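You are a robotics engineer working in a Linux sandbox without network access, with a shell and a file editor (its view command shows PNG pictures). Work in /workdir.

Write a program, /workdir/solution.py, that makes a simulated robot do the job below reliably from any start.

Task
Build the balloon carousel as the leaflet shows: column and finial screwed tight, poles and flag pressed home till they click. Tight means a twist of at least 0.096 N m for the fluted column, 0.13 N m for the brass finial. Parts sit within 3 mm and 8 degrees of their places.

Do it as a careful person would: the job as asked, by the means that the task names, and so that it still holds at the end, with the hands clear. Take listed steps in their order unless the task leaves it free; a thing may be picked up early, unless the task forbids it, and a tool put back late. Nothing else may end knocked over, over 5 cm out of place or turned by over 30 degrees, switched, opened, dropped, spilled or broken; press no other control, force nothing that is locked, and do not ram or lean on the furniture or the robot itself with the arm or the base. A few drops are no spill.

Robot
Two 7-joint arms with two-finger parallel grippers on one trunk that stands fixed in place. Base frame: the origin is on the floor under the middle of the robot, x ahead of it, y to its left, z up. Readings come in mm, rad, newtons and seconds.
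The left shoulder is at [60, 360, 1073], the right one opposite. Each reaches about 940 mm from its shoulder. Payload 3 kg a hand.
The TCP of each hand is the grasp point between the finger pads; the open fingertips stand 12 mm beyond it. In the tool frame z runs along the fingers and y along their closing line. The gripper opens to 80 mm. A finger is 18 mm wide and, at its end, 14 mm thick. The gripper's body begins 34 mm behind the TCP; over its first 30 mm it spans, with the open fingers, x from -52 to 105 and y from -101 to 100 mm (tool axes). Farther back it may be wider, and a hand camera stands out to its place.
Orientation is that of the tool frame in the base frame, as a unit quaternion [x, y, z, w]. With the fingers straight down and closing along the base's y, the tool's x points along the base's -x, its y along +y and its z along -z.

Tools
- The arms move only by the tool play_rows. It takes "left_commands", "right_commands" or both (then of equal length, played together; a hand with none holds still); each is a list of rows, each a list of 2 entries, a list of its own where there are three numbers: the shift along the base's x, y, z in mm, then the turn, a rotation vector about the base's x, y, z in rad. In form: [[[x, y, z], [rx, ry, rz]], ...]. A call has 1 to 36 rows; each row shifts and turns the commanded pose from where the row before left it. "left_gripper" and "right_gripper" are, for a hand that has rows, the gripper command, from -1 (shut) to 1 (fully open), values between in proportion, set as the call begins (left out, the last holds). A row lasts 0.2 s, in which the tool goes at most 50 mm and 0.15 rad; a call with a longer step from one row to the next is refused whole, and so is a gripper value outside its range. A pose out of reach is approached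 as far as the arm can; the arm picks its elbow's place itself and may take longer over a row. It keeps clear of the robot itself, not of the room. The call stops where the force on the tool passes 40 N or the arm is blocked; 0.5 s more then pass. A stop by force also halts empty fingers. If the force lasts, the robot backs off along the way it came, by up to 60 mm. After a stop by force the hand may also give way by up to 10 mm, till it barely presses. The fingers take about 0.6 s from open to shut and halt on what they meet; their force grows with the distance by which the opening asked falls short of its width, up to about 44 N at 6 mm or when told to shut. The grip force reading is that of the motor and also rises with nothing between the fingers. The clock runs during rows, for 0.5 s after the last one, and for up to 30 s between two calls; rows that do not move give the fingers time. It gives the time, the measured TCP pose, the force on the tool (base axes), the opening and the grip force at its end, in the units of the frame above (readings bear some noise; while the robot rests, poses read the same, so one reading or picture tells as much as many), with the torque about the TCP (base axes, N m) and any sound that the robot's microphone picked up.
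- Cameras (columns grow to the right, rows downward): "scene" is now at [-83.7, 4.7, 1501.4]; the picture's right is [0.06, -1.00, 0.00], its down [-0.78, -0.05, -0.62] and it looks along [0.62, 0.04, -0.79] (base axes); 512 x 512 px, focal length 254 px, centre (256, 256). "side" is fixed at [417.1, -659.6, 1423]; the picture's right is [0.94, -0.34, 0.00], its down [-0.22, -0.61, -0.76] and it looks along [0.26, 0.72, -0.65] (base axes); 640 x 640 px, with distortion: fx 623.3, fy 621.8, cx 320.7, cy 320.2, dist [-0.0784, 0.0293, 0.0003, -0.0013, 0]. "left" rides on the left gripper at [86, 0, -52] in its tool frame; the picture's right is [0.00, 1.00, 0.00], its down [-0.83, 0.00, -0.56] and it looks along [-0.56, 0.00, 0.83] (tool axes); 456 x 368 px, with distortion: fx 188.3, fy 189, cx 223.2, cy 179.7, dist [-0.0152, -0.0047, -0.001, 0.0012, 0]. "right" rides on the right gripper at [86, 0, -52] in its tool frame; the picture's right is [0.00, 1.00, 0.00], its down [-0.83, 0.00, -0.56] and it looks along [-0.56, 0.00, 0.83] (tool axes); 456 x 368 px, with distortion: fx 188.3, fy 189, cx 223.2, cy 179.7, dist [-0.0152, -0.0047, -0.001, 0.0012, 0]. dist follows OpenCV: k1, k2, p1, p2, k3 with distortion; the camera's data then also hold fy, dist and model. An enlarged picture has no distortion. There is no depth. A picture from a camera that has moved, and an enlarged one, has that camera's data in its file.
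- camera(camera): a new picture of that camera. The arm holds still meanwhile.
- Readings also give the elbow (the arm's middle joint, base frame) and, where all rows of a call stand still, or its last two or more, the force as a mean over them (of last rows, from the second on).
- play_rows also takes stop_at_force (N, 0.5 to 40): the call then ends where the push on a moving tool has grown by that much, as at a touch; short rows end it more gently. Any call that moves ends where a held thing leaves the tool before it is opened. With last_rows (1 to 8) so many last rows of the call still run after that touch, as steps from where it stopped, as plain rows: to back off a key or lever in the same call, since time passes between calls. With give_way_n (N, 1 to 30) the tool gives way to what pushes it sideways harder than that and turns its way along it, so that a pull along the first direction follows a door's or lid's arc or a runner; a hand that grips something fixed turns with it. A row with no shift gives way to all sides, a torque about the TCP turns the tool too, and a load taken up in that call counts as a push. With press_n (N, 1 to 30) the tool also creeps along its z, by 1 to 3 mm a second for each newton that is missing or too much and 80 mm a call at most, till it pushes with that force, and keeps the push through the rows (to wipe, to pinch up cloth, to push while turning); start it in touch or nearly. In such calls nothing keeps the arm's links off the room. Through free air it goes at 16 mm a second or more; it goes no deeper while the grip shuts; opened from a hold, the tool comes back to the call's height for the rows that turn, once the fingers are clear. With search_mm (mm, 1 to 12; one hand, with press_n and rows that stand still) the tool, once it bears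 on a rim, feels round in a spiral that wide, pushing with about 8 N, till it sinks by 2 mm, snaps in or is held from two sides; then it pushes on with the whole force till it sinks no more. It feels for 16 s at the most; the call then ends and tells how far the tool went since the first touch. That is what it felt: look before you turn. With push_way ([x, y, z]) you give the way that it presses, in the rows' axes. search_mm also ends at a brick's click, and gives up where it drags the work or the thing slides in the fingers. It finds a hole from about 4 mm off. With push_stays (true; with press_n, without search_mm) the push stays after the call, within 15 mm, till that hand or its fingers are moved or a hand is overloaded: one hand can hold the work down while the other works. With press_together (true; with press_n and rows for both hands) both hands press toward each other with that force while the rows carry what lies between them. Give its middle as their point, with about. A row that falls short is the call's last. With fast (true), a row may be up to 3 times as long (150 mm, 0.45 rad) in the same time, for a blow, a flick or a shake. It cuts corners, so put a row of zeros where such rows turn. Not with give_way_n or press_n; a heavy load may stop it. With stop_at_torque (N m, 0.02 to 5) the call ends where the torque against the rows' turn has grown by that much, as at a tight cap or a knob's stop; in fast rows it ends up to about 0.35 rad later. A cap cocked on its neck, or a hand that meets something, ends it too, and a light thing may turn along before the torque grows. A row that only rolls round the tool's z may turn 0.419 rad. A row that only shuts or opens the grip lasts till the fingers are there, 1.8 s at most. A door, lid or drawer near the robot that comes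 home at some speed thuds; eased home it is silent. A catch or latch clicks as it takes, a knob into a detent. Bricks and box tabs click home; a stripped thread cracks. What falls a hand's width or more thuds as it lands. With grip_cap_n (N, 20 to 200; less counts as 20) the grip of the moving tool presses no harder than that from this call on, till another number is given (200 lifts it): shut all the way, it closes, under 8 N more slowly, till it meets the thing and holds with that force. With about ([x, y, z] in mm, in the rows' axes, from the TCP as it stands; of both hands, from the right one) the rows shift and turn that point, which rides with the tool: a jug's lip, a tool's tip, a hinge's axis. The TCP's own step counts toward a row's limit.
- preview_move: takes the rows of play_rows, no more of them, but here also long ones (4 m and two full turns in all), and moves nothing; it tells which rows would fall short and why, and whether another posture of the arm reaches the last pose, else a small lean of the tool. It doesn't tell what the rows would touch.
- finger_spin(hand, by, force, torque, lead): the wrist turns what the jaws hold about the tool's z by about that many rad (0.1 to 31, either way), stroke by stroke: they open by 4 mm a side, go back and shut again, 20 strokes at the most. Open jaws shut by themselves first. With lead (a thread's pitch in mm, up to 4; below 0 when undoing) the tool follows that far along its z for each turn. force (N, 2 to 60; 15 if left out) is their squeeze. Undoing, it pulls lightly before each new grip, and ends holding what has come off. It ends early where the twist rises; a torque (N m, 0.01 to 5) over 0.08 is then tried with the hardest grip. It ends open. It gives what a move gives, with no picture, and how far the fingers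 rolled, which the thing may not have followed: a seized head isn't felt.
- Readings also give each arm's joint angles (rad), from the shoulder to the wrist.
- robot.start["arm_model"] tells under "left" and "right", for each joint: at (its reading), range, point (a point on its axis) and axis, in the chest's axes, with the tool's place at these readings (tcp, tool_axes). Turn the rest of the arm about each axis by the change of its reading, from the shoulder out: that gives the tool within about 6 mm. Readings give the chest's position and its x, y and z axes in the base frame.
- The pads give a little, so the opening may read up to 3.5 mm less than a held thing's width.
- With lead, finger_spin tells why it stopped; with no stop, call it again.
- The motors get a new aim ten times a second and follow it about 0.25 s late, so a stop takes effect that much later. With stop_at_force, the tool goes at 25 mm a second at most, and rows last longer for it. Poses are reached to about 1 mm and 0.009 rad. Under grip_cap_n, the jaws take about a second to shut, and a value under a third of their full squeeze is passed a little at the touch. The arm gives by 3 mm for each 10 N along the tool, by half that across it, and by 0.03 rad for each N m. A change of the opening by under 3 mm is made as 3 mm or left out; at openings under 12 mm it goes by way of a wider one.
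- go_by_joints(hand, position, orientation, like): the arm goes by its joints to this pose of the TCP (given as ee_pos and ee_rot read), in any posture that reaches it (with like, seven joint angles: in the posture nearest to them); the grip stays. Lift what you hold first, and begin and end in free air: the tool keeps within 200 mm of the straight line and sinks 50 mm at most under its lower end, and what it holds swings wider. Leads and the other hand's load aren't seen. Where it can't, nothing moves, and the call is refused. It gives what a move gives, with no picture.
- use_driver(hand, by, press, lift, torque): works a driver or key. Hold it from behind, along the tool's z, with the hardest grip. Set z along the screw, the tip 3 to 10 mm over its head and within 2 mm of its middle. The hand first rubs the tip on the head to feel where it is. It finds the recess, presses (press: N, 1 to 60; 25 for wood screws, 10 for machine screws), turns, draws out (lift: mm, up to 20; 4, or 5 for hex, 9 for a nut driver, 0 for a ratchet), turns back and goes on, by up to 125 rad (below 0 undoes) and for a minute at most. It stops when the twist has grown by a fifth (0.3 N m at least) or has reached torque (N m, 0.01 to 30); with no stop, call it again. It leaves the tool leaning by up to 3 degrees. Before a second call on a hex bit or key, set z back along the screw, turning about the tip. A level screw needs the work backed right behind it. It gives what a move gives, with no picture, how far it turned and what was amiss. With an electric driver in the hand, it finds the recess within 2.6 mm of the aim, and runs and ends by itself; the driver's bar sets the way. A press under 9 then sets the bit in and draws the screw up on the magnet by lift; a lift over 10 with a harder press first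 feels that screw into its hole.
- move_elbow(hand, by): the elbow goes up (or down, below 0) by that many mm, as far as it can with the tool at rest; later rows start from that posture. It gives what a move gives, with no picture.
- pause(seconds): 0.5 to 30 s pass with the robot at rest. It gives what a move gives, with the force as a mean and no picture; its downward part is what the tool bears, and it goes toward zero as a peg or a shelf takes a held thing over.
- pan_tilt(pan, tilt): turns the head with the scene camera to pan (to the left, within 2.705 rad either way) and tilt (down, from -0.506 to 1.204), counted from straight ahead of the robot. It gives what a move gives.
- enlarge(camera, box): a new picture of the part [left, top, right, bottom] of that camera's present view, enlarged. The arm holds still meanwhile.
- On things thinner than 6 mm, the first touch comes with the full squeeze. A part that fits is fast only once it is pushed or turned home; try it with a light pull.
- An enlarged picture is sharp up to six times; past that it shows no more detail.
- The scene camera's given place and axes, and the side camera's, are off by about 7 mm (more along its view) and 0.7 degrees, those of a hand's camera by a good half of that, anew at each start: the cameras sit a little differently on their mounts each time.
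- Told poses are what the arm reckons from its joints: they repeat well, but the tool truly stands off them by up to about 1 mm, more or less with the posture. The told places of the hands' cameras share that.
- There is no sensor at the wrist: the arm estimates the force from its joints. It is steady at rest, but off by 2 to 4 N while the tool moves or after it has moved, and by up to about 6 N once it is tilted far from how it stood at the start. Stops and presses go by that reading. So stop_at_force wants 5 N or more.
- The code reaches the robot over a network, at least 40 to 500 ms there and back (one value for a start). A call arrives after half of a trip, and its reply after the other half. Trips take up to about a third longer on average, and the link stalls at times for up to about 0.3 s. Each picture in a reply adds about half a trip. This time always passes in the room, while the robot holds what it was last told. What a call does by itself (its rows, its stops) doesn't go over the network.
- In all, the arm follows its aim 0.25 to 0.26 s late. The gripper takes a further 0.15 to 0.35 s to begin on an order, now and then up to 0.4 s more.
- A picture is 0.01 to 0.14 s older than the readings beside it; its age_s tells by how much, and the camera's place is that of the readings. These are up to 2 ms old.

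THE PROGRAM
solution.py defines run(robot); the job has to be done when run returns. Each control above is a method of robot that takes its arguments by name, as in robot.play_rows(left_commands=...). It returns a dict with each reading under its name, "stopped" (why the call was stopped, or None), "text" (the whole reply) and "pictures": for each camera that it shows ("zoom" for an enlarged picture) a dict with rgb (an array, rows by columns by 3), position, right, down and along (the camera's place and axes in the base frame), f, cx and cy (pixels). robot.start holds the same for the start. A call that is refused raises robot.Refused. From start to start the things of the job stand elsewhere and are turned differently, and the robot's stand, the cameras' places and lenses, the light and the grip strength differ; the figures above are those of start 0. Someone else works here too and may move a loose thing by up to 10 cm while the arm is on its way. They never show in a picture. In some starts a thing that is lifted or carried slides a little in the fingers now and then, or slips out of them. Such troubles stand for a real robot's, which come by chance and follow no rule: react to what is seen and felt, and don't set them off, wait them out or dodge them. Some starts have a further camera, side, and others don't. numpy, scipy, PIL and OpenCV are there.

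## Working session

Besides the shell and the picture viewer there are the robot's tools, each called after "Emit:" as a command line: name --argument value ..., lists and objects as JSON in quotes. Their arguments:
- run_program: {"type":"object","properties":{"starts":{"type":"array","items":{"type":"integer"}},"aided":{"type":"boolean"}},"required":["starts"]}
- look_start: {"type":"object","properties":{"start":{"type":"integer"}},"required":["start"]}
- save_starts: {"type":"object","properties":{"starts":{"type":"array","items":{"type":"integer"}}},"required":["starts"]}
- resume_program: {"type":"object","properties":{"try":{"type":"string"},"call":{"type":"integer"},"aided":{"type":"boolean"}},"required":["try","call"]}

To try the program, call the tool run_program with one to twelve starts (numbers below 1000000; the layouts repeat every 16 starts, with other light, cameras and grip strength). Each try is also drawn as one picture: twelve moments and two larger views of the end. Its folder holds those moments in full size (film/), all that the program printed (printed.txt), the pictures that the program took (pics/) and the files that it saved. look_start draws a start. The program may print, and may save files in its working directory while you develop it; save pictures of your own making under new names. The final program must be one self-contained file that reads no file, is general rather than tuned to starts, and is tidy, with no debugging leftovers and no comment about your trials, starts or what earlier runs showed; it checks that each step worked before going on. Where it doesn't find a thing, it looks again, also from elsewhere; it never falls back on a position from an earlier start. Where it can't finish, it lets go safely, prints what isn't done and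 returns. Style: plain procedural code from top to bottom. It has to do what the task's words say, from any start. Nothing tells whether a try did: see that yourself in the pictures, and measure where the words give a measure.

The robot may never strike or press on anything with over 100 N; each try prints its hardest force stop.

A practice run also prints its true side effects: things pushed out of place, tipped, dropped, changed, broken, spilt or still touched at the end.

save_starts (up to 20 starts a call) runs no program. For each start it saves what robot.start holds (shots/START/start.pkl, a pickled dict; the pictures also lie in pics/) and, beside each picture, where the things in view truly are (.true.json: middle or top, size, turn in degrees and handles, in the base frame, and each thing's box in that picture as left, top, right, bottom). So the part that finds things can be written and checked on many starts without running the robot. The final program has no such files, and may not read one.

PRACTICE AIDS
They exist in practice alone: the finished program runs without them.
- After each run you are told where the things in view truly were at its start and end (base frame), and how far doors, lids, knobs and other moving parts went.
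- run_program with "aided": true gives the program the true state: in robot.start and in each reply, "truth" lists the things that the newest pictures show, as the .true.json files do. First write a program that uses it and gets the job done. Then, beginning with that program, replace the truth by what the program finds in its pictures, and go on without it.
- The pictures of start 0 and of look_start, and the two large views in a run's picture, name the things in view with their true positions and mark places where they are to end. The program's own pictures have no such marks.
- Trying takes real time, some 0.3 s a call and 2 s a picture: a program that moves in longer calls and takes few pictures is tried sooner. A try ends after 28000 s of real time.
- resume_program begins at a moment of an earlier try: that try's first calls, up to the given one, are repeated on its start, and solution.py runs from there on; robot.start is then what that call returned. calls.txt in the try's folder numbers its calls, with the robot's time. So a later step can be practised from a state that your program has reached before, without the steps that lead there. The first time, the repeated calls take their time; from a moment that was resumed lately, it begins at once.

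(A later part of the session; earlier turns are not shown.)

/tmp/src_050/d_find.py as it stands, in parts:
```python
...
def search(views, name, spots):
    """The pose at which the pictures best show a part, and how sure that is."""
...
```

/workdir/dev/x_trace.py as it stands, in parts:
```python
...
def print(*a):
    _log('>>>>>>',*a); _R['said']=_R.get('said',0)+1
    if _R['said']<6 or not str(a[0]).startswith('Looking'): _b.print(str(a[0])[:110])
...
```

```bash
cd /workdir; sed -n 1840,2304p solution.py
```

```text
# a part's seat over the base's foot; and over that seat, the height at which it meets its place and one that it
# only gets under when it has gone in
FITS = dict(column=(42, 12, 8), pole=(31, 11, 7), balloon=(60, 93, 85), canopy=(134, 47, 3), finial=(172, 9, 7.8),
            flag=(193, 8, 6))
QUARTERS = dict(red=0, yellow=1, green=2, blue=3)  # counter-clockwise, seen from above
PENNANT_QUARTERS = 1.5
LOW_PARTS = (*BALLOONS, "canopy", "finial", "flag")
NUDGES = ((0, 0), (0, 0), (-1.8, 0), (1.8, 0), (-3.4, 0), (0, 1.5), (0, -1.5), (3, 0))  # toward the camera, and across


def out_of_reach(names, place, finished):
    """Which of some parts the hands would not get at if the base, or the finished carousel, stood at a place."""
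    known, axes, blocked = dict(things), things["base"][1], []
    for name in ("column", *POLES):
        things.pop(name, None)
    things["base"] = (place, axes)
    for kind in ("column", "pole", "balloon", "canopy") if finished else ():
        for number, seat in enumerate(SOCKETS if kind in ("pole", "balloon") else np.zeros((1, 3))):
            things[f"{kind} to come {number}"] = (place + axes @ seat + FITS[kind][0] * UP, axes)
    for name in names:
        if name in things and np.linalg.norm(things[name][0] - place) < 400:
            ways = grasps(name, (0,))
            if not any(np.isfinite(rank_descents(hand, ways["tool"], ways["hover"], ways["opening"], [other(hand)])[1])
                       .sum() > 1 for hand in HANDS):
                blocked.append(name)
    things.clear()
    things.update(known)
    return blocked


def hindrance(place):
    """What it costs that the carousel, at a place, would be in the way of taking the other parts."""
    blocked = out_of_reach(LOW_PARTS, place, True)
    return 1.5 * len(blocked) + 10 * len(out_of_reach(blocked, place, False))


def bring_base_near(robot):
    """Slide the base by its stud to where both hands reach it and have room, unless it stands there."""
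    place, axes = things["base"]
    spots, gap, costs = free_spots(place, 200, 115, ["base"])
    shoulders = np.array([arms[hand]["point"][0, :2] for hand in HANDS])
    way = np.linalg.norm((spots - place)[:, :2], axis=1)
    costs += np.maximum(cdist(spots[:, :2], shoulders).max(1) - 745, 0) / 10 + way / 100 + 1.5 * (way > 5)
    costs += np.maximum(np.abs(spots[:, 1]) - 90, 0) / 25
    side = round(len(spots) ** 0.5)
    steps = (side // 2 + np.multiply.outer(np.linspace(0, 1, 20), (spots - place)[:, :2] / 10)).transpose(2, 0, 1)
    narrowest = ndimage.map_coordinates(gap.reshape(side, side), steps, order=1, mode="nearest").min(0)
    costs[(way > 5) & ((narrowest < min(76, gap[way.argmin()] - 2)) | (gap < 76))] = np.inf
    best = min(far_apart(spots, costs, 8, 35), key=lambda pick: costs[pick] + hindrance(spots[pick]))
    goals = dict(poses=(spots[best][None], axes[None]), hover=38, costs=0)
    if way[best] > 5 and pick_up(robot, "base", goals):
        hand, way = load["hand"], (spots[best] - things["base"][0]) * [1, 1, 0]
        shift(robot, hand, 2.5 * UP)
        shift(robot, hand, way, step=6, stop_at_force=22)
        shift(robot, hand, -2.5 * UP)
        set_base((np.r_[load_pose()[0][:2], state["table"]], things["base"][1]))
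        release(robot)
        if not look_at_base(robot, hand):
            raise Setback("the base did not come along")


def quarter_of(name):
    """Which of the base's four sockets a fitted pole or balloon is at."""
    return round(np.arctan2(seats[name][0][1], seats[name][0][0]) / (np.pi / 2)) % 4


def pennant_heading():
    return heading(things["base"][1]) + (quarter_of("balloon red") + PENNANT_QUARTERS) * np.pi / 2


def seat_goals(name):
    """The poses at which a part may be let go on the carousel."""
    kind = kind_of(name)
    seat, entry, _ = FITS[kind]
    places = [np.zeros(3)]
    if kind == "pole":
        places = np.delete(SOCKETS, [quarter_of(pole) for pole in POLES if pole in seats], 0)
    elif kind == "balloon":
        places = SOCKETS
        if "balloon red" in seats:
            places = [SOCKETS[(quarter_of("balloon red") + QUARTERS[name.split()[1]]) % 4]]
    heights = {"balloon": [28, 42, 58, 75], "flag": [2]}.get(kind, [0])
    which, yaw, height = grid(range(len(places)), YAWS[::6] if kind == "canopy" else YAWS, heights).T
    places = np.array(places)[which.astype(int)] + seat * UP
    poses = compose(things["base"], (places + np.outer(height, UP), about(2, yaw)))
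    costs = height / 25
    if kind == "pole":
        costs += (poses[0][:, 0].max() - poses[0][:, 0]) / 50  # the far sockets are the harder ones to come back to
    elif kind == "flag":
        costs += 0.3 * np.abs(wrap(heading(poses[1]) - pennant_heading()))
    return dict(poses=poses, hover=entry + (40 if kind == "flag" else 16) - height, costs=costs, seats=places,
                heights=height, entries=place_points(things["base"], places + entry * UP))


def look_at_base(robot, hand):
    """Measure the base, or the canopy on it, from where a hand is; tells whether it shows."""
    name, seat = top_piece()
    pose = compose((np.r_[things["base"][0][:2], state["table"]], things["base"][1]), seat)
    view, found = snap(robot, hand, pose[0] + key_of(name) + ring(60, 0, 8), 14), []
    for reach in (5, 16):
        place = compose(slide([view], name, pose, [name], LEVEL[:2], reach)[0], invert(seat))[0]
        found.append(fit_carousel([view], place, 0.6))
        if surety(found[-1]) > 0.5:
            break
    base, sure = max(found, key=surety)
    if sure > 0.33:
        set_base(base)
    return sure > 0.33


def look_at_tip(robot, hand, name):
    """Measure the top end of a fitted part; where it doesn't show well, it is taken to stand straight on its seat."""
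    kind = kind_of(name)
    tip = UP * length_of(kind)
    view = snap(robot, hand, place_points(things[name], np.array([tip, tip - 20 * UP])), 14)
    pose = slide([view], kind, things[name], [name], LEVEL[:2], 2)[0]
    pose, sure = fit([view], kind, pose, [name], [1.5, 1.5, 0.4, 0.003, 0.003, 0.01], reaches=(1.5, 1, 0.6, 0.4))
    thought, seen = (place_points(at, tip[None])[0] for at in (things[name], pose))
    return seen if sure > 0.55 and np.linalg.norm((seen - thought)[:2]) < 1.6 else thought


def look_at_seat(robot, seat):
    """Measure where the held part has to go."""
    hand, name = load["hand"], load["name"]
    things[name] = load_pose()
    try:
        if not look_at_base(robot, hand):
            raise Setback("the base is not where it was")
        place = place_points(things["base"], seat[None])[0]
        post = {"finial": "column", "flag": "finial"}.get(name)
        if kind_of(name) == "balloon":
            post = min(POLES, key=lambda pole: np.linalg.norm(seats[pole][0] - seat))
        if post:
            place[:2] = look_at_tip(robot, hand, post)[:2]
        return place
    finally:
        del things[name]


def height_of(name):
    """How far over its seat a fitted part is."""
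    return seats[name][0][2] - FITS[kind_of(name)][0]


def set_seat(name, height, axes=None):
    """Note how far over its seat a fitted part is, and how it is turned."""
    axes = seats[name][1] if axes is None else things["base"][1].T @ about(2, heading(axes))
    seats[name] = (np.r_[seats[name][0][:2], FITS[kind_of(name)][0] + max(height, 0)], axes)
    set_base(things["base"])


def gauge(robot, hand, name):
    """Measure a fitted part from where a hand is; tells whether it is seen to be in its place."""
    kind = kind_of(name)
    eye = compose(tool_pose(hand), (CAMERA_AT, CAMERA_AXES))[0]
    if unit(eye - things[name][0] - length_of(kind) * UP)[2] > 0.95 or not look_at_base(robot, hand):
        return False
    view = snap_part(robot, hand, name, things[name], 12)
    pose = slide([view], kind, things[name], [name], np.array([UP, 0.2 * view["tool"][1][:, 1]]), 7)[0]
    pose, sure = fit([view], kind, pose, [name], [0.4, 0.4, 4, 0.02, 0.02, 0.3 if kind == "flag" else 0.01], pivot=0)
    height = pose[0][2] - things["base"][0][2] - FITS[kind][0]
    if sure > 0.33 and -2.5 < height < (2.5 if kind in ("balloon", "canopy") else FITS[kind][2]):
        set_seat(name, height, pose[1])
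        return True
    return False


def inspect(robot, hand, name, from_here=True):
    """See that a part is in its place, from where the hand is or else from other sides."""
    middle = things[name][0] + length_of(kind_of(name)) / 2 * UP
    inward = things["base"][0] - things[name][0] - 10 * toward_shoulder(hand, middle)
    bearing = np.arctan2(inward[1], inward[0])
    if from_here and gauge(robot, hand, name):
        return
    for swing in (0, -1.1, 1.1):
        if aim_camera(robot, hand, middle, 210, bearing + swing, 0.85, name) and gauge(robot, hand, name):
            return
    state.update(lost_at=middle, doubted=name)
    raise Setback(f"the {name} is not seen in its place")


def press(robot, hand):
    """Push down on what the jaws hold, harder and harder, till it clicks."""
    way = unit(0.18 * toward_shoulder(hand, tool_pose(hand)[0]) - UP)  # an arm under load creeps outward
    for force in (12, 17, 22, 28):
        if not state["clicked"]:
            play(robot, hand, [STILL] * 9, press_n=force, push_way=way.tolist())


def hold_over(robot, place, height):
    """Hold the part upright at a height over a place, with the canopy's eyelets over the poles."""
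    axes = load_pose()[1]
    axes = turn(np.cross(axes[:, 2], UP)) @ axes
    if load["name"] == "canopy":
        axes = about(2, wrap(heading(things["base"][1]) - heading(axes), np.pi / 2)) @ axes
    steer(robot, load["hand"], compose((place + height * UP, axes), invert(load["pose"])), load["pose"][0])


def put_on(robot, name):
    """Bring the held part to the carousel and lower it into its place; if it meets the rim, try a little aside."""
    hand, kind = load["hand"], kind_of(name)
    _, entry, inside = FITS[kind]
    take_turn(robot, hand)
    goals = seat_goals(name)
    choice = carry(robot, goals)
    if choice is None:
        raise Setback(f"there is no way to bring the {name} to its place")
    seat, stop, hover = goals["seats"][choice], goals["heights"][choice], goals["hover"][choice]
    state["clicked"], inside = False, min(inside, stop + 10)
    across = tool_pose(hand)[1][:, 1] * [1, 1, 0]
    for nudge in np.array(NUDGES) @ [np.cross(UP, across), across]:
        for _ in range(3):
            look_at_load(robot)
            place, pose = look_at_seat(robot, seat), load_pose()
            if np.linalg.norm((pose[0] - place)[:2]) < 2.5 and tilt(pose[1]) < 0.04:
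                break
            hold_over(robot, place, stop + hover)
        hold_over(robot, place + nudge, entry + 4)
        lower(robot, hand, load_pose()[0][2] - place[2] - stop + 1.5 * (stop < 10), 6)
        check_load()
        if kind in ("column", "pole") and load_pose()[0][2] - place[2] < inside:
            look_at_load(robot)  # it may have been pushed up between the pads
        if load_pose()[0][2] - place[2] < inside:
            if kind == "pole":
                press(robot, hand)
            seats[name] = (seat, LEVEL)
            set_seat(name, 0 if kind == "balloon" else load_pose()[0][2] - place[2], load_pose()[1])
            load["hover"] = max(25, length_of(kind) - load["height"] + 26, entry - stop + 5)
            if kind == "flag":
                load["opening"] = 2 * PENNANT[1, 0] + 10
            return release(robot)
        lift(robot, hand, place[2] + stop + hover - load_pose()[0][2])
    raise Setback(f"the {name} does not go in")


def shift_aside(robot, name):
    """Lay a loose part where it is handier; tells whether there is a way to."""
    skews = np.arange(-3, 5) * 0.4 if kind_of(name) == "balloon" else np.arange(-2, 3) * 0.4
    if not pick_up(robot, name, spare_goals(name, things[name]), skews):
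        return False
    lift(robot, load["hand"], load["hover"])
    lay_down(robot, spare_goals(name, load["origin"]))
    return True


def clear_the_way(robot):
    """Bring out the parts that the hands would not get at behind the finished carousel."""
    for name in out_of_reach(LOW_PARTS, things["base"][0], True):
        shift_aside(robot, name)


def make_room(robot, name):
    """Lay aside the nearest of the loose parts that hem one in; tells whether there is one to lay aside."""
    centres = {near: balls_at(kind_of(near), pose)[:, :2] for near, pose in things.items() if near not in seats}
    gaps = {near: cdist(centres[near], centres[name]).min() for near in LOW_PARTS if near in centres and near != name}
    return any(shift_aside(robot, near) for near in sorted(gaps, key=gaps.get) if gaps[near] < 85)


def fetch(robot, name):
    """Take a part so that it can go on the carousel; one that lies badly for that is first laid better."""
    if name not in things:
        raise Setback(f"the {name} is not to be seen")
    for attempt in range(6):
        if attempt or tilt(things[name][1]) > 0.2:
            look_closely(robot, name)
        if pick_up(robot, name, seat_goals(name)):
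            return lift(robot, load["hand"], load["hover"])
        remedies = (shift_aside, push_out, make_room) if attempt % 2 else (shift_aside, make_room, push_out)
        if not any(remedy(robot, name) for remedy in remedies):
            break
    raise Setback(f"there is no way to take the {name}")


# ---------------------------------------------------------------- making the parts fast

THREADS = dict(column=(1.25, 18.5, 0.096), finial=(1.0, 37.5, 0.13))  # pitch, turn that runs it down, twist asked for
STROKE, STROKES = 0.2, 12
UPRIGHT_GRIPS = dict(column=(105.3, 24.6), pole=(105, 5.8), finial=(14.5, 24.8), flag=(14.5, 13.9))


def come_down_on(robot, name, yaws=YAWS, swing=0.0):
    """Bring open jaws straight down round a fitted part, ready to turn by some angle; tells which hand it is."""
    height, width = UPRIGHT_GRIPS[kind_of(name)]
    hover, ways = length_of(kind_of(name)) - height + 26, []
    places, axes = np.tile(things[name][0] + height * UP, (len(yaws), 1)), about(2, yaws) @ FINGERS_DOWN
    for hand in HANDS:
        joints, costs = rank_descents(hand, (places, axes), hover, width + 13, [name, other(hand)])
        costs += (np.abs(joints[:, 6] - sense_of(hand) * swing / 2 - arms[hand]["range"][6].mean()) / 2) ** 4
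        costs += np.linalg.norm(tool_pose(hand)[0] - places[0]) / 200 + whim(costs)
        ways += [(costs[choice], hand, choice, joints[choice]) for choice in cheapest(costs, 3)]
    for _, hand, choice, joints in sorted(ways, key=lambda way: way[0]):
        take_turn(robot, hand)
        grip(robot, hand, width + 13)
        arrived = travel(robot, hand, joints)
        if arrived and not gauge(robot, hand, name):
            inspect(robot, hand, name)
            arrived = travel(robot, hand, joints)
        if arrived:
            tool = (np.r_[look_at_tip(robot, hand, name)[:2], things[name][0][2] + height], axes[choice])
            steer(robot, hand, raised(tool, hover))
            if lower(robot, hand, hover) > 3:
                raise Setback(f"the fingers met something over the {name}")
            steer(robot, hand, tool)
            return hand
    raise Setback(f"the hand does not get over the {name}")


def come_away(robot, hand, name):
    """Open the jaws round a fitted part, draw the hand up and look at the part."""
    height, width = UPRIGHT_GRIPS[kind_of(name)]
    grip(robot, hand, width + 13)
    lift(robot, hand, length_of(kind_of(name)) - height + 26)
    inspect(robot, hand, name)


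def run_down(robot, hand, name):
    """Spin the part between the jaws down its thread till the twist rises."""
    lead, turns, _ = THREADS[name]
    (place, axes), wrist, height, total = tool_pose(hand), joints_of(hand)[6], height_of(name), 0.0
    for _ in range(8):
        text = note(robot.finger_spin(hand=hand, by=13, force=20, torque=0.1, lead=lead))["text"]
        total += sum(map(float, re.findall(r"fingers rolled: *(-?[\d.]*\d)", text)))
        shift(robot, hand, np.zeros(3), sense_of(hand) * (joints_of(hand)[6] - wrist) * UP)
        sunk = min(total * lead / (2 * np.pi), height)
        set_seat(name, height - sunk)
        steer(robot, hand, (place - sunk * UP, axes))
        if "rose to the torque" in text or total > turns + 12:
            break


def tighten(robot, hand, name):
    """Turn the part on in short strokes with the hardest grip; tells a twist that it took in three of them.

    The twist is the drop of the torque's reading as the jaws open, which leaves out the arm's own friction.
    The jaws slip before a thread comes to harm.
    """
    twists, width = [0.0] * 3, UPRIGHT_GRIPS[name][1]
    for _ in range(STROKES):
        if grip(robot, hand, 0, grip_cap_n=200) < width - 5 or state["reading"]["stopped"]:
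            break
        strained = shift(robot, hand, np.zeros(3), -STROKE * UP)[f"{hand}_ft_torque"][2]
        grip(robot, hand, width + 8)
        twists = sorted([*twists, strained - state["reading"][f"{hand}_ft_torque"][2]])[1:]
        if twists[0] > 1.55 * THREADS[name][2]:
            break
    return twists[0]


def screw_tight(robot, name):
    """Screw a part down and tight, with some twist to spare."""
    twist = 0.0
    for spare in (1.3, 1.2, 1.1, 1.0):
        hand = come_down_on(robot, name, swing=-STROKE * STROKES)
        run_down(robot, hand, name)
        twist = max(twist, tighten(robot, hand, name))
        come_away(robot, hand, name)
        if height_of(name) > 2.2:
            inspect(robot, hand, name, from_here=False)
        if height_of(name) > 2.2:
            twist = 0.0
        if twist > spare * THREADS[name][2]:
            return
    raise Setback(f"the {name} does not get tight")


def press_home(robot, name):
    """Press a pole or the flag down till it clicks; the flag's pennant is first turned the way the leaflet shows."""
    def swing():
        return np.clip(wrap(pennant_heading() - heading(things[name][1])), -1.6, 1.6) if name == "flag" else 0.0

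    presses = 0
    for _ in range(7):
        if state["clicked"] or (presses > 1 and height_of(name) < 1):
            return
        yaws = heading(things[name][1]) + np.array([0, np.pi]) if name == "flag" else YAWS
        hand = come_down_on(robot, name, yaws, swing())
        grip(robot, hand, 0, grip_cap_n=200)
        angle, before = swing(), tool_pose(hand)[1]
        shift(robot, hand, np.zeros(3), angle * UP)
        set_seat(name, height_of(name), tool_pose(hand)[1] @ before.T @ things[name][1])
        if abs(angle) < 0.3:
            press(robot, hand)
            presses += 1
        come_away(robot, hand, name)
    if not state["clicked"]:
        raise Setback(f"the {name} does not click")


# ---------------------------------------------------------------- the job

STEPS = ("column", *POLES, *BALLOONS, "canopy", "finial", "flag")
PATIENCE = 8  # how often one step may go wrong


def fit_part(robot, name):
    """Do one step of the leaflet, from wherever it was left."""
    kind = kind_of(name)
    if name in seats:
        hand = "left" if things[name][0][1] > 0 else "right"
        take_turn(robot, hand)
    else:
        if not load:
            fetch(robot, name)
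        hand = load["hand"]
        put_on(robot, name)
    inspect(robot, hand, name)
    if kind in THREADS:
        screw_tight(robot, name)
    elif kind in ("pole", "flag"):
        press_home(robot, name)
    set_seat(name, 0)


def back_off(robot):
    """Get the hands up from the work. A part is put back if it is held out of turn or has failed to go on twice."""
    note(robot.pause(seconds=1))
    if load:
        grip(robot, load["hand"], 0)
        load["failures"] += 1
    if load.get("name") == "base":
        load.clear()
    still_held()
    for hand in HANDS:
        if tool_pose(hand)[0][2] - state["table"] < 260:
            if not holds(hand):
                grip(robot, hand, min(80, opening_of(hand) + 13))
            shift(robot, hand, 45 * UP, step=10)
    if still_held() and (load["failures"] > 1 or load["name"] != state["step"]):
        put_back(robot)


def finish(robot):
    """Put back what is still held and draw both arms back."""
    if still_held():
        put_back(robot)
    for hand in HANDS:
        park(robot, hand)


def run(robot):
    begin(robot)
    todo, attempt, failures = list(STEPS), 0, 0
    while todo and failures < PATIENCE:
        try:
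            if attempt:
                back_off(robot)
            take_stock(robot, attempt)
            if not seats and not load:
                bring_base_near(robot)
                clear_the_way(robot)
            while todo:
                state["step"] = todo[0]
                fit_part(robot, todo[0])
                todo.pop(0)
                failures, state["doubt"] = 0, 0.0
        except Exception as trouble:
            print(f"Looking again: {trouble}.")
            attempt, failures = attempt + 1, failures + 1
            state["doubt"] += 0.7
    for step in (back_off, finish) if todo else (finish,):
        try:
            step(robot)
        except Exception as trouble:
            print(f"While drawing back: {trouble}.")
    print("Not done: " + ", ".join(todo) if todo else "The carousel is built.")
```

```bash
cd /workdir; cat > /tmp/sl.py <<'E'
import re,glob,numpy as np
for d in sorted(glob.glob('runs/04[46]_start*')+glob.glob('runs/050_start*')):
    try: L=open(d+'/trace.txt').read().split('\n')
    except: continue
    out=[];cur=None
    for l in L:
        m=re.search(r'pick_up (.*?) \{.*True (\w+) w ([\d.]+) slant (-?\d+) <\[([^\]]*)\]',l)
        if m: cur=(m.group(1),np.array(m.group(5).split(),float)); continue
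        m=re.search(r'look_at_load   -> None <\[([^\]]*)\] h\S+ t([\d.]+)',l)
        if m and cur:
            dz=np.array(m.group(1).split(),float)-cur[1]
            if np.abs(dz).max()>1.8: out.append('%s%s'%(cur[0],np.round(dz,1)))
            cur=None
        if l.startswith('>>>>>>') and 'left the tool' in l and cur: out.append(cur[0]+' DROP'); cur=None
    print(d[5:],'; '.join(out))
E
python3 /tmp/sl.py; cat runs/050_start108/printed.txt | tail -8; ls runs/050_start108
```

```text
044_start86 canopy DROP; flag[-3.2 -0.5  1.5]
046_start100 
046_start102 balloon blue[-3.9  0.   3.2]; balloon yellow DROP; balloon yellow[1.5 1.2 2.1]
046_start89 column DROP
046_start90 column[ 0.8 -0.4  2. ]; pole 4[ 2.9 -0.5  1.1]
046_start92 balloon red[-0.3  1.4  2.9]; canopy DROP; finial[-0.4  0.3  3.4]; flag[-2.2  0.   0.7]
046_start93 balloon yellow[-0.4 -0.2  2.6]; finial DROP
046_start94 
046_start95 canopy[-1.  -0.1  3.3]
046_start96 
046_start97 pole 3[2.1 0.  0.2]
046_start98 
046_start99 
050_start101 column[-1.9  0.2 -0.6]; finial[-2.4  0.5  0.3]
050_start103 column[-2.5 -0.1 -2.3]; balloon yellow[-1.9  0.1 -2.2]; canopy[-2.7 -0.  -0.5]; flag[-2.7  0.  -0.6]
050_start104 column[-2.2  0.1  0.8]
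050_start105 column[-2.  -0.3  0.7]
050_start106 column[-2.   0.4 -0.3]; flag[-2.1  0.5  1. ]
050_start107 
050_start108 canopy DROP; canopy DROP; canopy DROP; flag[ 0.9 -0.3  2.7]
050_start109 pole 3[ 2.6 -0.2  1.4]; balloon blue[0.3 0.5 2.7]; balloon green[-0.2  1.8  3. ]
050_start110 flag[-2.  -0.   0.7]
050_start111 column[-2.5  0.2  0.2]; canopy DROP
050_start112 
050_start113 pole 3 DROP; pole 3[2.1 0.3 0.2]; balloon red[-2.2 -0.9  2.6]; balloon yellow[-0.9 -0.5  9.1]; flag[-2.4  0.3  0.6]
Looking again: the base is not where it was.
Looking again: stopped (left hand): the held thing left the tool; the commanded pose is now the measured one.
Looking again: stopped in row 3 (left hand): the held thing left the tool; the commanded pose is now the measu
Looking again: stopped in row 4 (left hand): the held thing left the tool; the commanded pose is now the measu
The carousel is built.
real 2068 cpu 152
calls.pkl
calls.txt
ck_0062_setback.pkl
ck_0116_column.pkl
ck_0124_putcolumn.pkl
ck_0173_pole1.pkl
ck_0187_putpole1.pkl
ck_0202_pole2.pkl
ck_0214_putpole2.pkl
ck_0231_pole3.pkl
ck_0241_putpole3.pkl
ck_0257_pole4.pkl
ck_0271_putpole4.pkl
ck_0288_balloonred.pkl
ck_0303_putballoonred.pkl
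ck_0314_balloonblue.pkl
ck_0325_putballoonblue.pkl
ck_0338_balloonyellow.pkl
ck_0349_putballoonyellow.pkl
ck_0361_balloongreen.pkl
ck_0373_putballoongreen.pkl
ck_0387_canopy.pkl
ck_0400_putcanopy.pkl
ck_0401_setback.pkl
ck_0434_canopy.pkl
ck_0445_putcanopy.pkl
ck_0446_setback.pkl
ck_0478_canopy.pkl
ck_0489_setback.pkl
ck_0523_canopy.pkl
ck_0534_putcanopy.pkl
ck_0546_finial.pkl
ck_0558_putfinial.pkl
ck_0700_flag.pkl
ck_0723_putflag.pkl
ck_0873_end.pkl
film
film.png
pics
printed.txt
solution.py
trace.txt
```

Emit:
run_program --starts '[114,115,116,117,118,119,120,121,122,123,124,125]'

```text
start 114: the program ran to its end; ended at 2880 s after 910 calls; force stops 0; side effects: none; picture: runs/051_start114/film.png
truly, at the start (base frame, mm): carousel base middle [678.0, 9.0, 747.0], turned 118.0 degrees; little balloon middle [815.0, -121.0, 745.0], turned 113.0 degrees; little balloon middle [536.0, -207.0, 745.0], turned 134.0 degrees; little balloon middle [679.0, -248.0, 763.0], turned 145.0 degrees; little balloon middle [844.0, -50.0, 745.0], turned 89.0 degrees; striped canopy middle [656.0, 197.0, 739.0], turned 65.0 degrees; fluted column middle [824.0, 231.0, 803.0], turned -83.0 degrees; brass pole middle [623.0, -196.0, 788.0], turned -90.0 degrees; brass pole middle [683.0, -196.0, 788.0], turned -90.0 degrees; brass pole middle [743.0, -196.0, 788.0], turned -90.0 degrees; brass pole middle [803.0, -197.0, 788.0], turned -90.0 degrees; brass finial middle [793.0, 425.0, 734.0], turned 109.0 degrees; little flag middle [717.0, 398.0, 726.0], turned -82.0 degrees; carousel parts board middle [712.0, -228.0, 738.0], turned -90.0 degrees; peg board middle [817.0, 286.0, 732.0], turned -83.0 degrees
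truly, at the end (base frame, mm): carousel base middle [678.0, 9.0, 747.0], turned 104.0 degrees; little balloon middle [638.0, 33.0, 805.0], turned 120.0 degrees; little balloon middle [567.0, -174.0, 745.0], turned 139.0 degrees; little balloon middle [679.0, -248.0, 763.0], turned 145.0 degrees; little balloon middle [844.0, -50.0, 745.0], turned 89.0 degrees; striped canopy middle [656.0, 197.0, 739.0], turned 65.0 degrees; fluted column middle [678.0, 9.0, 832.0], turned -119.0 degrees; brass pole middle [638.0, 33.0, 812.0], turned -102.0 degrees; brass pole middle [717.0, -15.0, 812.0], turned -146.0 degrees; brass pole middle [702.0, 48.0, 812.0], turned -24.0 degrees; brass pole middle [654.0, -30.0, 812.0], turned 92.0 degrees; brass finial middle [793.0, 425.0, 734.0], turned 109.0 degrees; little flag middle [717.0, 398.0, 726.0], turned -82.0 degrees
Looking again: the balloon blue is not where it was.
Looking again: the balloon blue is not to be seen.
Looking again: the balloon blue is not to be seen.
Looking again: the balloon blue is not to be seen.
Looking again: the balloon blue is not to be seen.
Looking again: the balloon blue is not to be seen.
Looking again: the balloon blue is not to be seen.
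Looking again: the balloon blue is not to be seen.
Not done: balloon blue, balloon yellow, balloon green, canopy, finial, flag

start 115: the program ran to its end; ended at 938 s after 564 calls; force stops 0; side effects: none; picture: runs/051_start115/film.png
truly, at the start (base frame, mm): carousel base middle [750.0, 111.0, 747.0], turned 179.0 degrees; little balloon middle [624.0, -252.0, 745.0], turned 59.0 degrees; little balloon middle [713.0, -77.0, 745.0], turned -9.0 degrees; little balloon middle [758.0, -21.0, 745.0], turned 64.0 degrees; little balloon middle [861.0, -41.0, 745.0], turned 84.0 degrees; striped canopy middle [635.0, 350.0, 739.0], turned -131.0 degrees; fluted column middle [794.0, 279.0, 803.0], turned -79.0 degrees; brass pole middle [615.0, -128.0, 788.0], turned -90.0 degrees; brass pole middle [675.0, -128.0, 788.0], turned -90.0 degrees; brass pole middle [735.0, -128.0, 788.0], turned -90.0 degrees; brass pole middle [795.0, -128.0, 788.0], turned -90.0 degrees; brass finial middle [859.0, 237.0, 734.0], turned -145.0 degrees; little flag middle [849.0, 319.0, 725.0], turned -118.0 degrees; carousel parts board middle [705.0, -160.0, 738.0], turned -90.0 degrees; hat band middle [795.0, -380.0, 726.0], turned -90.0 degrees; straw hat brim middle [650.0, -430.0, 729.0], turned -78.0 degrees
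truly, at the end (base frame, mm): carousel base middle [656.0, 76.0, 747.0], turned 158.0 degrees; little balloon middle [638.0, 118.0, 805.0], turned 59.0 degrees; little balloon middle [698.0, 93.0, 805.0], turned -77.0 degrees; little balloon middle [613.0, 58.0, 805.0], turned -117.0 degrees; little balloon middle [674.0, 34.0, 805.0], turned 158.0 degrees; striped canopy middle [655.0, 76.0, 873.0], turned 158.0 degrees; fluted column middle [656.0, 76.0, 832.0], turned -125.0 degrees; brass pole middle [638.0, 118.0, 812.0], turned 37.0 degrees; brass pole middle [698.0, 93.0, 812.0], turned -68.0 degrees; brass pole middle [674.0, 33.0, 812.0], turned -179.0 degrees; brass pole middle [613.0, 58.0, 812.0], turned 18.0 degrees; brass finial middle [656.0, 76.0, 906.0], turned 160.0 degrees; little flag middle [654.0, 69.0, 931.0], turned -109.0 degrees
Looking again: there is no way to bring the balloon green to its place.
The carousel is built.

start 116: the program ran to its end; ended at 1072 s after 594 calls; force stops 0; side effects: none; picture: runs/051_start116/film.png
truly, at the start (base frame, mm): carousel base middle [762.0, 10.0, 747.0], turned -138.0 degrees; little balloon middle [589.0, -8.0, 745.0], turned 131.0 degrees; little balloon middle [730.0, -332.0, 745.0], turned 32.0 degrees; little balloon middle [551.0, -266.0, 745.0], turned -125.0 degrees; little balloon middle [818.0, -128.0, 745.0], turned 12.0 degrees; striped canopy middle [620.0, 260.0, 739.0], turned -93.0 degrees; fluted column middle [769.0, 180.0, 803.0], turned -74.0 degrees; brass pole middle [577.0, -194.0, 788.0], turned -82.0 degrees; brass pole middle [636.0, -186.0, 788.0], turned -82.0 degrees; brass pole middle [696.0, -177.0, 788.0], turned -82.0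 degrees; brass pole middle [755.0, -168.0, 788.0], turned -82.0 degrees; brass finial middle [620.0, 79.0, 734.0], turned -136.0 degrees; little flag middle [872.0, 340.0, 726.0], turned 102.0 degrees; carousel parts board middle [670.0, -213.0, 738.0], turned -82.0 degrees; peg board middle [755.0, 233.0, 732.0], turned -74.0 degrees; straw hat brim middle [650.0, -480.0, 729.0], turned -78.0 degrees
truly, at the end (base frame, mm): carousel base middle [706.0, -9.0, 747.0], turned -173.0 degrees; little balloon middle [734.0, 27.0, 805.0], turned 134.0 degrees; little balloon middle [742.0, -37.0, 805.0], turned -175.0 degrees; little balloon middle [670.0, 20.0, 805.0], turned -7.0 degrees; little balloon middle [678.0, -45.0, 805.0], turned 68.0 degrees; striped canopy middle [706.0, -8.0, 873.0], turned -83.0 degrees; fluted column middle [706.0, -9.0, 832.0], turned -125.0 degrees; brass pole middle [670.0, 20.0, 812.0], turned -109.0 degrees; brass pole middle [677.0, -45.0, 812.0], turned 97.0 degrees; brass pole middle [742.0, -37.0, 812.0], turned -108.0 degrees; brass pole middle [734.0, 27.0, 812.0], turned -50.0 degrees; brass finial middle [706.0, -9.0, 906.0], turned 164.0 degrees; little flag middle [699.0, -10.0, 931.0], turned -172.0 degrees
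The carousel is built.

start 117: the program ran to its end; ended at 1156 s after 654 calls; force stops 0; side effects: none; picture: runs/051_start117/film.png
truly, at the start (base frame, mm): carousel base middle [720.0, -30.0, 747.0], turned -89.0 degrees; little balloon middle [622.0, -320.0, 745.0], turned -166.0 degrees; little balloon middle [544.0, -144.0, 745.0], turned 177.0 degrees; little balloon middle [544.0, -261.0, 745.0], turned 129.0 degrees; little balloon middle [854.0, -219.0, 732.0], turned -86.0 degrees; striped canopy middle [657.0, 207.0, 739.0], turned 14.0 degrees; fluted column middle [801.0, 221.0, 803.0], turned -85.0 degrees; brass pole middle [623.0, -170.0, 788.0], turned -91.0 degrees; brass pole middle [683.0, -171.0, 788.0], turned -91.0 degrees; brass pole middle [743.0, -172.0, 788.0], turned -91.0 degrees; brass pole middle [803.0, -173.0, 788.0], turned -91.0 degrees; brass finial middle [805.0, 156.0, 734.0], turned -117.0 degrees; little flag middle [883.0, 277.0, 726.0], turned 82.0 degrees; peg board middle [796.0, 276.0, 732.0], turned -85.0 degrees; carousel parts board middle [713.0, -203.0, 738.0], turned -91.0 degrees; straw hat brim middle [650.0, -480.0, 729.0], turned -78.0 degrees
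truly, at the end (base frame, mm): carousel base middle [704.0, -18.0, 747.0], turned -102.0 degrees; little balloon middle [665.0, -43.0, 805.0], turned -140.0 degrees; little balloon middle [679.0, 20.0, 805.0], turned 78.0 degrees; little balloon middle [729.0, -56.0, 805.0], turned -58.0 degrees; little balloon middle [742.0, 7.0, 805.0], turned 173.0 degrees; striped canopy middle [705.0, -18.0, 873.0], turned -12.0 degrees; fluted column middle [704.0, -18.0, 832.0], turned -115.0 degrees; brass pole middle [679.0, 21.0, 812.0], turned 39.0 degrees; brass pole middle [742.0, 7.0, 812.0], turned -94.0 degrees; brass pole middle [729.0, -56.0, 812.0], turned -122.0 degrees; brass pole middle [665.0, -43.0, 812.0], turned 0.0 degrees; brass finial middle [704.0, -18.0, 906.0], turned -175.0 degrees; little flag middle [710.0, -19.0, 931.0], turned -13.0 degrees
The carousel is built.

start 118: the program ran to its end; ended at 3178 s after 930 calls; force stops 0; side effects: cr red on the floor; picture: runs/051_start118/film.png
truly, at the start (base frame, mm): carousel base middle [650.0, 38.0, 747.0], turned 84.0 degrees; little balloon middle [611.0, -308.0, 745.0], turned 87.0 degrees; little balloon middle [789.0, -157.0, 745.0], turned 80.0 degrees; little balloon middle [711.0, -122.0, 745.0], turned -28.0 degrees; little balloon middle [620.0, -75.0, 745.0], turned 144.0 degrees; striped canopy middle [699.0, 271.0, 739.0], turned 91.0 degrees; fluted column middle [825.0, 133.0, 803.0], turned -91.0 degrees; brass pole middle [639.0, -222.0, 788.0], turned -81.0 degrees; brass pole middle [698.0, -212.0, 788.0], turned -81.0 degrees; brass pole middle [757.0, -203.0, 788.0], turned -81.0 degrees; brass pole middle [816.0, -193.0, 788.0], turned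 -81.0 degrees; brass finial middle [568.0, 240.0, 734.0], turned -88.0 degrees; little flag middle [795.0, 279.0, 725.0], turned -77.0 degrees; carousel parts board middle [733.0, -239.0, 738.0], turned -81.0 degrees; peg board middle [826.0, 188.0, 732.0], turned -91.0 degrees
truly, at the end (base frame, mm): carousel base middle [650.0, 38.0, 747.0], turned 67.0 degrees; little balloon middle [84.0, 268.0, 12.0], turned -54.0 degrees; little balloon middle [789.0, -157.0, 745.0], turned 80.0 degrees; little balloon middle [711.0, -122.0, 745.0], turned -28.0 degrees; little balloon middle [620.0, -75.0, 745.0], turned 144.0 degrees; striped canopy middle [699.0, 271.0, 739.0], turned 91.0 degrees; fluted column middle [650.0, 38.0, 832.0], turned -124.0 degrees; brass pole middle [608.0, 21.0, 812.0], turned 38.0 degrees; brass pole middle [693.0, 55.0, 812.0], turned -73.0 degrees; brass pole middle [667.0, -5.0, 812.0], turned -150.0 degrees; brass pole middle [633.0, 80.0, 812.0], turned 71.0 degrees; brass finial middle [568.0, 240.0, 734.0], turned -88.0 degrees; little flag middle [795.0, 279.0, 725.0], turned -77.0 degrees
Looking again: the balloon red is not where it was.
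Looking again: the balloon red is not where it was.
Looking again: the balloon red is not to be seen.
Looking again: the balloon red is not to be seen.
Looking again: the balloon red is not where it was.
Looking again: the balloon red is not to be seen.
Looking again: the balloon red is not where it was.
Looking again: the balloon red is not to be seen.
Not done: balloon red, balloon blue, balloon yellow, balloon green, canopy, finial, flag

start 119: the program ran to its end; ended at 972 s after 583 calls; force stops 0; side effects: none; picture: runs/051_start119/film.png
truly, at the start (base frame, mm): carousel base middle [670.0, -9.0, 747.0], turned 127.0 degrees; little balloon middle [567.0, -269.0, 745.0], turned 70.0 degrees; little balloon middle [720.0, -297.0, 745.0], turned 84.0 degrees; little balloon middle [540.0, -175.0, 745.0], turned 9.0 degrees; little balloon middle [842.0, -122.0, 745.0], turned 142.0 degrees; striped canopy middle [636.0, 177.0, 739.0], turned -16.0 degrees; fluted column middle [794.0, 205.0, 803.0], turned -78.0 degrees; brass pole middle [637.0, -161.0, 788.0], turned -94.0 degrees; brass pole middle [697.0, -165.0, 788.0], turned -94.0 degrees; brass pole middle [757.0, -169.0, 788.0], turned -94.0 degrees; brass pole middle [817.0, -172.0, 788.0], turned -94.0 degrees; brass finial middle [703.0, 400.0, 734.0], turned 134.0 degrees; little flag middle [689.0, 311.0, 725.0], turned 87.0 degrees; carousel parts board middle [725.0, -199.0, 738.0], turned -94.0 degrees; straw hat brim middle [650.0, -480.0, 729.0], turned -78.0 degrees
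truly, at the end (base frame, mm): carousel base middle [668.0, -9.0, 747.0], turned 115.0 degrees; little balloon middle [626.0, 7.0, 805.0], turned 79.0 degrees; little balloon middle [684.0, 33.0, 805.0], turned 48.0 degrees; little balloon middle [653.0, -52.0, 805.0], turned -73.0 degrees; little balloon middle [711.0, -25.0, 805.0], turned -129.0 degrees; striped canopy middle [668.0, -8.0, 873.0], turned -65.0 degrees; fluted column middle [668.0, -9.0, 832.0], turned -114.0 degrees; brass pole middle [653.0, -52.0, 812.0], turned -129.0 degrees; brass pole middle [712.0, -25.0, 812.0], turned -136.0 degrees; brass pole middle [684.0, 34.0, 812.0], turned -42.0 degrees; brass pole middle [625.0, 7.0, 812.0], turned 23.0 degrees; brass finial middle [668.0, -9.0, 906.0], turned 57.0 degrees; little flag middle [671.0, -15.0, 931.0], turned -68.0 degrees
Looking again: the balloon yellow is not where it was.
The carousel is built.

start 120: the program ran to its end; ended at 1118 s after 591 calls; force stops 0; side effects: none; picture: runs/051_start120/film.png
truly, at the start (base frame, mm): carousel base middle [745.0, -24.0, 747.0], turned 37.0 degrees; little balloon middle [577.0, -367.0, 745.0], turned -93.0 degrees; little balloon middle [679.0, -156.0, 745.0], turned 140.0 degrees; little balloon middle [660.0, -384.0, 745.0], turned 26.0 degrees; little balloon middle [774.0, -158.0, 745.0], turned -134.0 degrees; striped canopy middle [604.0, 193.0, 739.0], turned -25.0 degrees; fluted column middle [777.0, 205.0, 803.0], turned -84.0 degrees; brass pole middle [599.0, -229.0, 788.0], turned -89.0 degrees; brass pole middle [659.0, -227.0, 788.0], turned -89.0 degrees; brass pole middle [719.0, -226.0, 788.0], turned -89.0 degrees; brass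 pole middle [779.0, -225.0, 788.0], turned -89.0 degrees; brass finial middle [763.0, 363.0, 736.0], turned 16.0 degrees; little flag middle [724.0, 188.0, 725.0], turned 133.0 degrees; carousel parts board middle [689.0, -259.0, 738.0], turned -89.0 degrees; peg board middle [771.0, 260.0, 732.0], turned -84.0 degrees; straw hat brim middle [650.0, -530.0, 729.0], turned -78.0 degrees
truly, at the end (base frame, mm): carousel base middle [590.0, -43.0, 747.0], turned -1.0 degrees; little balloon middle [558.0, -11.0, 805.0], turned -118.0 degrees; little balloon middle [623.0, -11.0, 805.0], turned 62.0 degrees; little balloon middle [557.0, -75.0, 805.0], turned -170.0 degrees; little balloon middle [621.0, -76.0, 805.0], turned 28.0 degrees; striped canopy middle [591.0, -43.0, 873.0], turned -1.0 degrees; fluted column middle [590.0, -43.0, 832.0], turned -145.0 degrees; brass pole middle [558.0, -10.0, 812.0], turned -102.0 degrees; brass pole middle [623.0, -11.0, 812.0], turned -65.0 degrees; brass pole middle [622.0, -76.0, 812.0], turned -122.0 degrees; brass pole middle [557.0, -75.0, 812.0], turned 109.0 degrees; brass finial middle [590.0, -43.0, 906.0], turned 100.0 degrees; little flag middle [590.0, -50.0, 931.0], turned -89.0 degrees
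The carousel is built.

start 121: the program ran to its end; ended at 1107 s after 609 calls; force stops 0; side effects: none; picture: runs/051_start121/film.png
truly, at the start (base frame, mm): carousel base middle [719.0, 69.0, 747.0], turned 179.0 degrees; little balloon middle [861.0, -136.0, 745.0], turned -170.0 degrees; little balloon middle [801.0, -115.0, 745.0], turned -178.0 degrees; little balloon middle [551.0, -74.0, 745.0], turned -172.0 degrees; little balloon middle [687.0, -95.0, 745.0], turned -90.0 degrees; striped canopy middle [615.0, 258.0, 739.0], turned -14.0 degrees; fluted column middle [799.0, 219.0, 803.0], turned -97.0 degrees; brass pole middle [636.0, -203.0, 788.0], turned -98.0 degrees; brass pole middle [695.0, -211.0, 788.0], turned -98.0 degrees; brass pole middle [755.0, -219.0, 788.0], turned -98.0 degrees; brass pole middle [814.0, -227.0, 788.0], turned -98.0 degrees; brass finial middle [694.0, 372.0, 734.0], turned 42.0 degrees; little flag middle [585.0, 100.0, 725.0], turned -124.0 degrees; carousel parts board middle [721.0, -247.0, 738.0], turned -98.0 degrees; peg board middle [806.0, 274.0, 732.0], turned -97.0 degrees; straw hat brim middle [650.0, -480.0, 729.0], turned -78.0 degrees
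truly, at the end (base frame, mm): carousel base middle [686.0, 25.0, 747.0], turned 163.0 degrees; little balloon middle [646.0, 4.0, 805.0], turned 169.0 degrees; little balloon middle [664.0, 66.0, 805.0], turned -87.0 degrees; little balloon middle [709.0, -15.0, 805.0], turned 26.0 degrees; little balloon middle [727.0, 47.0, 805.0], turned -156.0 degrees; striped canopy middle [686.0, 25.0, 873.0], turned -17.0 degrees; fluted column middle [686.0, 25.0, 832.0], turned -132.0 degrees; brass pole middle [665.0, 66.0, 812.0], turned 44.0 degrees; brass pole middle [727.0, 47.0, 812.0], turned -63.0 degrees; brass pole middle [708.0, -15.0, 812.0], turned -170.0 degrees; brass pole middle [646.0, 4.0, 812.0], turned 24.0 degrees; brass finial middle [686.0, 25.0, 906.0], turned -31.0 degrees; little flag middle [693.0, 24.0, 931.0], turned -15.0 degrees
The carousel is built.

start 122: the program ran to its end; ended at 2353 s after 790 calls; force stops 0; side effects: none; picture: runs/051_start122/film.png
truly, at the start (base frame, mm): carousel base middle [697.0, -72.0, 747.0], turned 73.0 degrees; little balloon middle [553.0, -365.0, 745.0], turned -106.0 degrees; little balloon middle [658.0, 49.0, 745.0], turned 71.0 degrees; little balloon middle [760.0, -343.0, 745.0], turned 105.0 degrees; little balloon middle [677.0, -354.0, 745.0], turned -112.0 degrees; striped canopy middle [575.0, 174.0, 739.0], turned -42.0 degrees; fluted column middle [771.0, 199.0, 803.0], turned -66.0 degrees; brass pole middle [594.0, -214.0, 788.0], turned -87.0 degrees; brass pole middle [654.0, -211.0, 788.0], turned -87.0 degrees; brass pole middle [714.0, -207.0, 788.0], turned -87.0 degrees; brass pole middle [774.0, -204.0, 788.0], turned -87.0 degrees; brass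 finial middle [716.0, 205.0, 734.0], turned -23.0 degrees; little flag middle [696.0, 122.0, 725.0], turned 155.0 degrees; peg board middle [748.0, 249.0, 732.0], turned -66.0 degrees; carousel leaflet middle [963.0, 67.0, 853.0], turned -86.0 degrees; carousel parts board middle [686.0, -241.0, 738.0], turned -87.0 degrees
truly, at the end (base frame, mm): carousel base middle [657.0, -81.0, 747.0], turned 56.0 degrees; little balloon middle [640.0, -390.0, 745.0], turned -100.0 degrees; little balloon middle [658.0, 49.0, 745.0], turned 71.0 degrees; little balloon middle [760.0, -343.0, 745.0], turned 105.0 degrees; little balloon middle [677.0, -354.0, 745.0], turned -112.0 degrees; striped canopy middle [575.0, 174.0, 739.0], turned -42.0 degrees; fluted column middle [657.0, -81.0, 832.0], turned -102.0 degrees; brass pole middle [612.0, -90.0, 812.0], turned 21.0 degrees; brass pole middle [666.0, -126.0, 812.0], turned -163.0 degrees; brass pole middle [702.0, -72.0, 812.0], turned -72.0 degrees; brass pole middle [648.0, -36.0, 812.0], turned 62.0 degrees; brass finial middle [716.0, 205.0, 734.0], turned -23.0 degrees; little flag middle [696.0, 122.0, 725.0], turned 155.0 degrees
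Looking again: the balloon red is not where it was.
Looking again: the balloon red is not where it was.
Looking again: the balloon red is not where it was.
Looking again: the balloon red is not to be seen.
Looking again: the balloon red is not to be seen.
Looking again: the balloon red is not where it was.
Looking again: the balloon red is not where it was.
Looking again: the balloon red is not to be seen.
Not done: balloon red, balloon blue, balloon yellow, balloon green, canopy, finial, flag

start 123: the program ran to its end; ended at 1050 s after 578 calls; force stops 0; side effects: none; picture: runs/051_start123/film.png
truly, at the start (base frame, mm): carousel base middle [624.0, 30.0, 747.0], turned -94.0 degrees; little balloon middle [860.0, 56.0, 745.0], turned -12.0 degrees; little balloon middle [680.0, -108.0, 745.0], turned -54.0 degrees; little balloon middle [771.0, -46.0, 745.0], turned -39.0 degrees; little balloon middle [755.0, -127.0, 745.0], turned 163.0 degrees; striped canopy middle [602.0, 178.0, 739.0], turned 179.0 degrees; fluted column middle [774.0, 213.0, 803.0], turned -64.0 degrees; brass pole middle [614.0, -236.0, 788.0], turned -80.0 degrees; brass pole middle [673.0, -225.0, 788.0], turned -80.0 degrees; brass pole middle [732.0, -215.0, 788.0], turned -80.0 degrees; brass pole middle [791.0, -204.0, 788.0], turned -80.0 degrees; brass finial middle [753.0, 405.0, 734.0], turned -35.0 degrees; little flag middle [733.0, 181.0, 726.0], turned -10.0 degrees; carousel parts board middle [708.0, -252.0, 738.0], turned -80.0 degrees; peg board middle [750.0, 262.0, 732.0], turned -64.0 degrees; straw hat brim middle [650.0, -480.0, 729.0], turned -78.0 degrees
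truly, at the end (base frame, mm): carousel base middle [623.0, 28.0, 747.0], turned -108.0 degrees; little balloon middle [664.0, 48.0, 805.0], turned -103.0 degrees; little balloon middle [645.0, -13.0, 805.0], turned -146.0 degrees; little balloon middle [602.0, 69.0, 805.0], turned 113.0 degrees; little balloon middle [583.0, 8.0, 805.0], turned -105.0 degrees; striped canopy middle [624.0, 28.0, 873.0], turned 162.0 degrees; fluted column middle [623.0, 28.0, 832.0], turned -99.0 degrees; brass pole middle [582.0, 7.0, 812.0], turned 35.0 degrees; brass pole middle [644.0, -13.0, 812.0], turned -145.0 degrees; brass pole middle [664.0, 49.0, 812.0], turned -69.0 degrees; brass pole middle [603.0, 69.0, 812.0], turned 73.0 degrees; brass finial middle [623.0, 28.0, 906.0], turned -122.0 degrees; little flag middle [617.0, 30.0, 931.0], turned 161.0 degrees
The carousel is built.

start 124: the program ran to its end; ended at 1451 s after 860 calls; force stops 0; side effects: none; picture: runs/051_start124/film.png
truly, at the start (base frame, mm): carousel base middle [774.0, 94.0, 747.0], turned 61.0 degrees; little balloon middle [737.0, -281.0, 745.0], turned -122.0 degrees; little balloon middle [536.0, 128.0, 745.0], turned -23.0 degrees; little balloon middle [877.0, -226.0, 745.0], turned -54.0 degrees; little balloon middle [868.0, -163.0, 745.0], turned -112.0 degrees; striped canopy middle [638.0, 369.0, 739.0], turned 166.0 degrees; fluted column middle [790.0, 261.0, 803.0], turned -93.0 degrees; brass pole middle [615.0, -68.0, 788.0], turned -100.0 degrees; brass pole middle [674.0, -79.0, 788.0], turned -100.0 degrees; brass pole middle [733.0, -89.0, 788.0], turned -100.0 degrees; brass pole middle [792.0, -100.0, 788.0], turned -100.0 degrees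; brass finial middle [851.0, 317.0, 734.0], turned -170.0 degrees; little flag middle [764.0, 444.0, 726.0], turned 37.0 degrees; carousel parts board middle [698.0, -115.0, 738.0], turned -100.0 degrees; straw hat brim middle [650.0, -430.0, 729.0], turned -78.0 degrees; hat band middle [795.0, -380.0, 726.0], turned -90.0 degrees
truly, at the end (base frame, mm): carousel base middle [686.0, 44.0, 747.0], turned 40.0 degrees; little balloon middle [732.0, 41.0, 805.0], turned -129.0 degrees; little balloon middle [682.0, -2.0, 805.0], turned -106.0 degrees; little balloon middle [690.0, 89.0, 805.0], turned -80.0 degrees; little balloon middle [641.0, 48.0, 805.0], turned 37.0 degrees; striped canopy middle [686.0, 43.0, 873.0], turned 130.0 degrees; fluted column middle [686.0, 44.0, 832.0], turned 125.0 degrees; brass pole middle [640.0, 48.0, 812.0], turned 124.0 degrees; brass pole middle [690.0, 90.0, 812.0], turned -53.0 degrees; brass pole middle [732.0, 41.0, 812.0], turned -117.0 degrees; brass pole middle [682.0, -1.0, 812.0], turned 164.0 degrees; brass finial middle [686.0, 44.0, 906.0], turned 133.0 degrees; little flag middle [681.0, 49.0, 931.0], turned 135.0 degrees
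Looking again: the column does not go in.
Looking again: the column does not go in.
Looking again: the balloon green is not where it was.
The carousel is built.

start 125: the program ran to its end; ended at 1278 s after 759 calls; force stops 0; side effects: none; picture: runs/051_start125/film.png
truly, at the start (base frame, mm): carousel base middle [711.0, 89.0, 747.0], turned 54.0 degrees; little balloon middle [537.0, 54.0, 745.0], turned 89.0 degrees; little balloon middle [775.0, -154.0, 763.0], turned -118.0 degrees; little balloon middle [653.0, -195.0, 745.0], turned 84.0 degrees; little balloon middle [821.0, -220.0, 745.0], turned -7.0 degrees; striped canopy middle [622.0, 418.0, 739.0], turned -50.0 degrees; fluted column middle [813.0, 329.0, 803.0], turned -72.0 degrees; brass pole middle [584.0, -92.0, 788.0], turned -81.0 degrees; brass pole middle [643.0, -83.0, 788.0], turned -81.0 degrees; brass pole middle [702.0, -73.0, 788.0], turned -81.0 degrees; brass pole middle [761.0, -64.0, 788.0], turned -81.0 degrees; brass finial middle [568.0, 261.0, 734.0], turned 21.0 degrees; little flag middle [668.0, 253.0, 726.0], turned -54.0 degrees; carousel parts board middle [678.0, -110.0, 738.0], turned -81.0 degrees; straw hat brim middle [650.0, -380.0, 729.0], turned -78.0 degrees; peg board middle [796.0, 381.0, 732.0], turned -72.0 degrees
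truly, at the end (base frame, mm): carousel base middle [667.0, 57.0, 747.0], turned 36.0 degrees; little balloon middle [622.0, 64.0, 805.0], turned 92.0 degrees; little balloon middle [674.0, 103.0, 805.0], turned -153.0 degrees; little balloon middle [659.0, 12.0, 805.0], turned -84.0 degrees; little balloon middle [712.0, 49.0, 805.0], turned 54.0 degrees; striped canopy middle [666.0, 58.0, 873.0], turned -54.0 degrees; fluted column middle [667.0, 57.0, 832.0], turned -107.0 degrees; brass pole middle [621.0, 65.0, 812.0], turned 129.0 degrees; brass pole middle [674.0, 103.0, 812.0], turned -50.0 degrees; brass pole middle [712.0, 50.0, 812.0], turned -91.0 degrees; brass pole middle [659.0, 12.0, 812.0], turned -166.0 degrees; brass finial middle [667.0, 57.0, 906.0], turned -46.0 degrees; little flag middle [670.0, 52.0, 931.0], turned -57.0 degrees
Looking again: stopped in row 5 (left hand): the held thing left the tool; the commanded pose is now the measured one.
Looking again: stopped (left hand): the held thing left the tool; the commanded pose is now the measured one.
Looking again: stopped in row 4 (left hand): the held thing left the tool; the commanded pose is now the measured one.
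The carousel is built.
```

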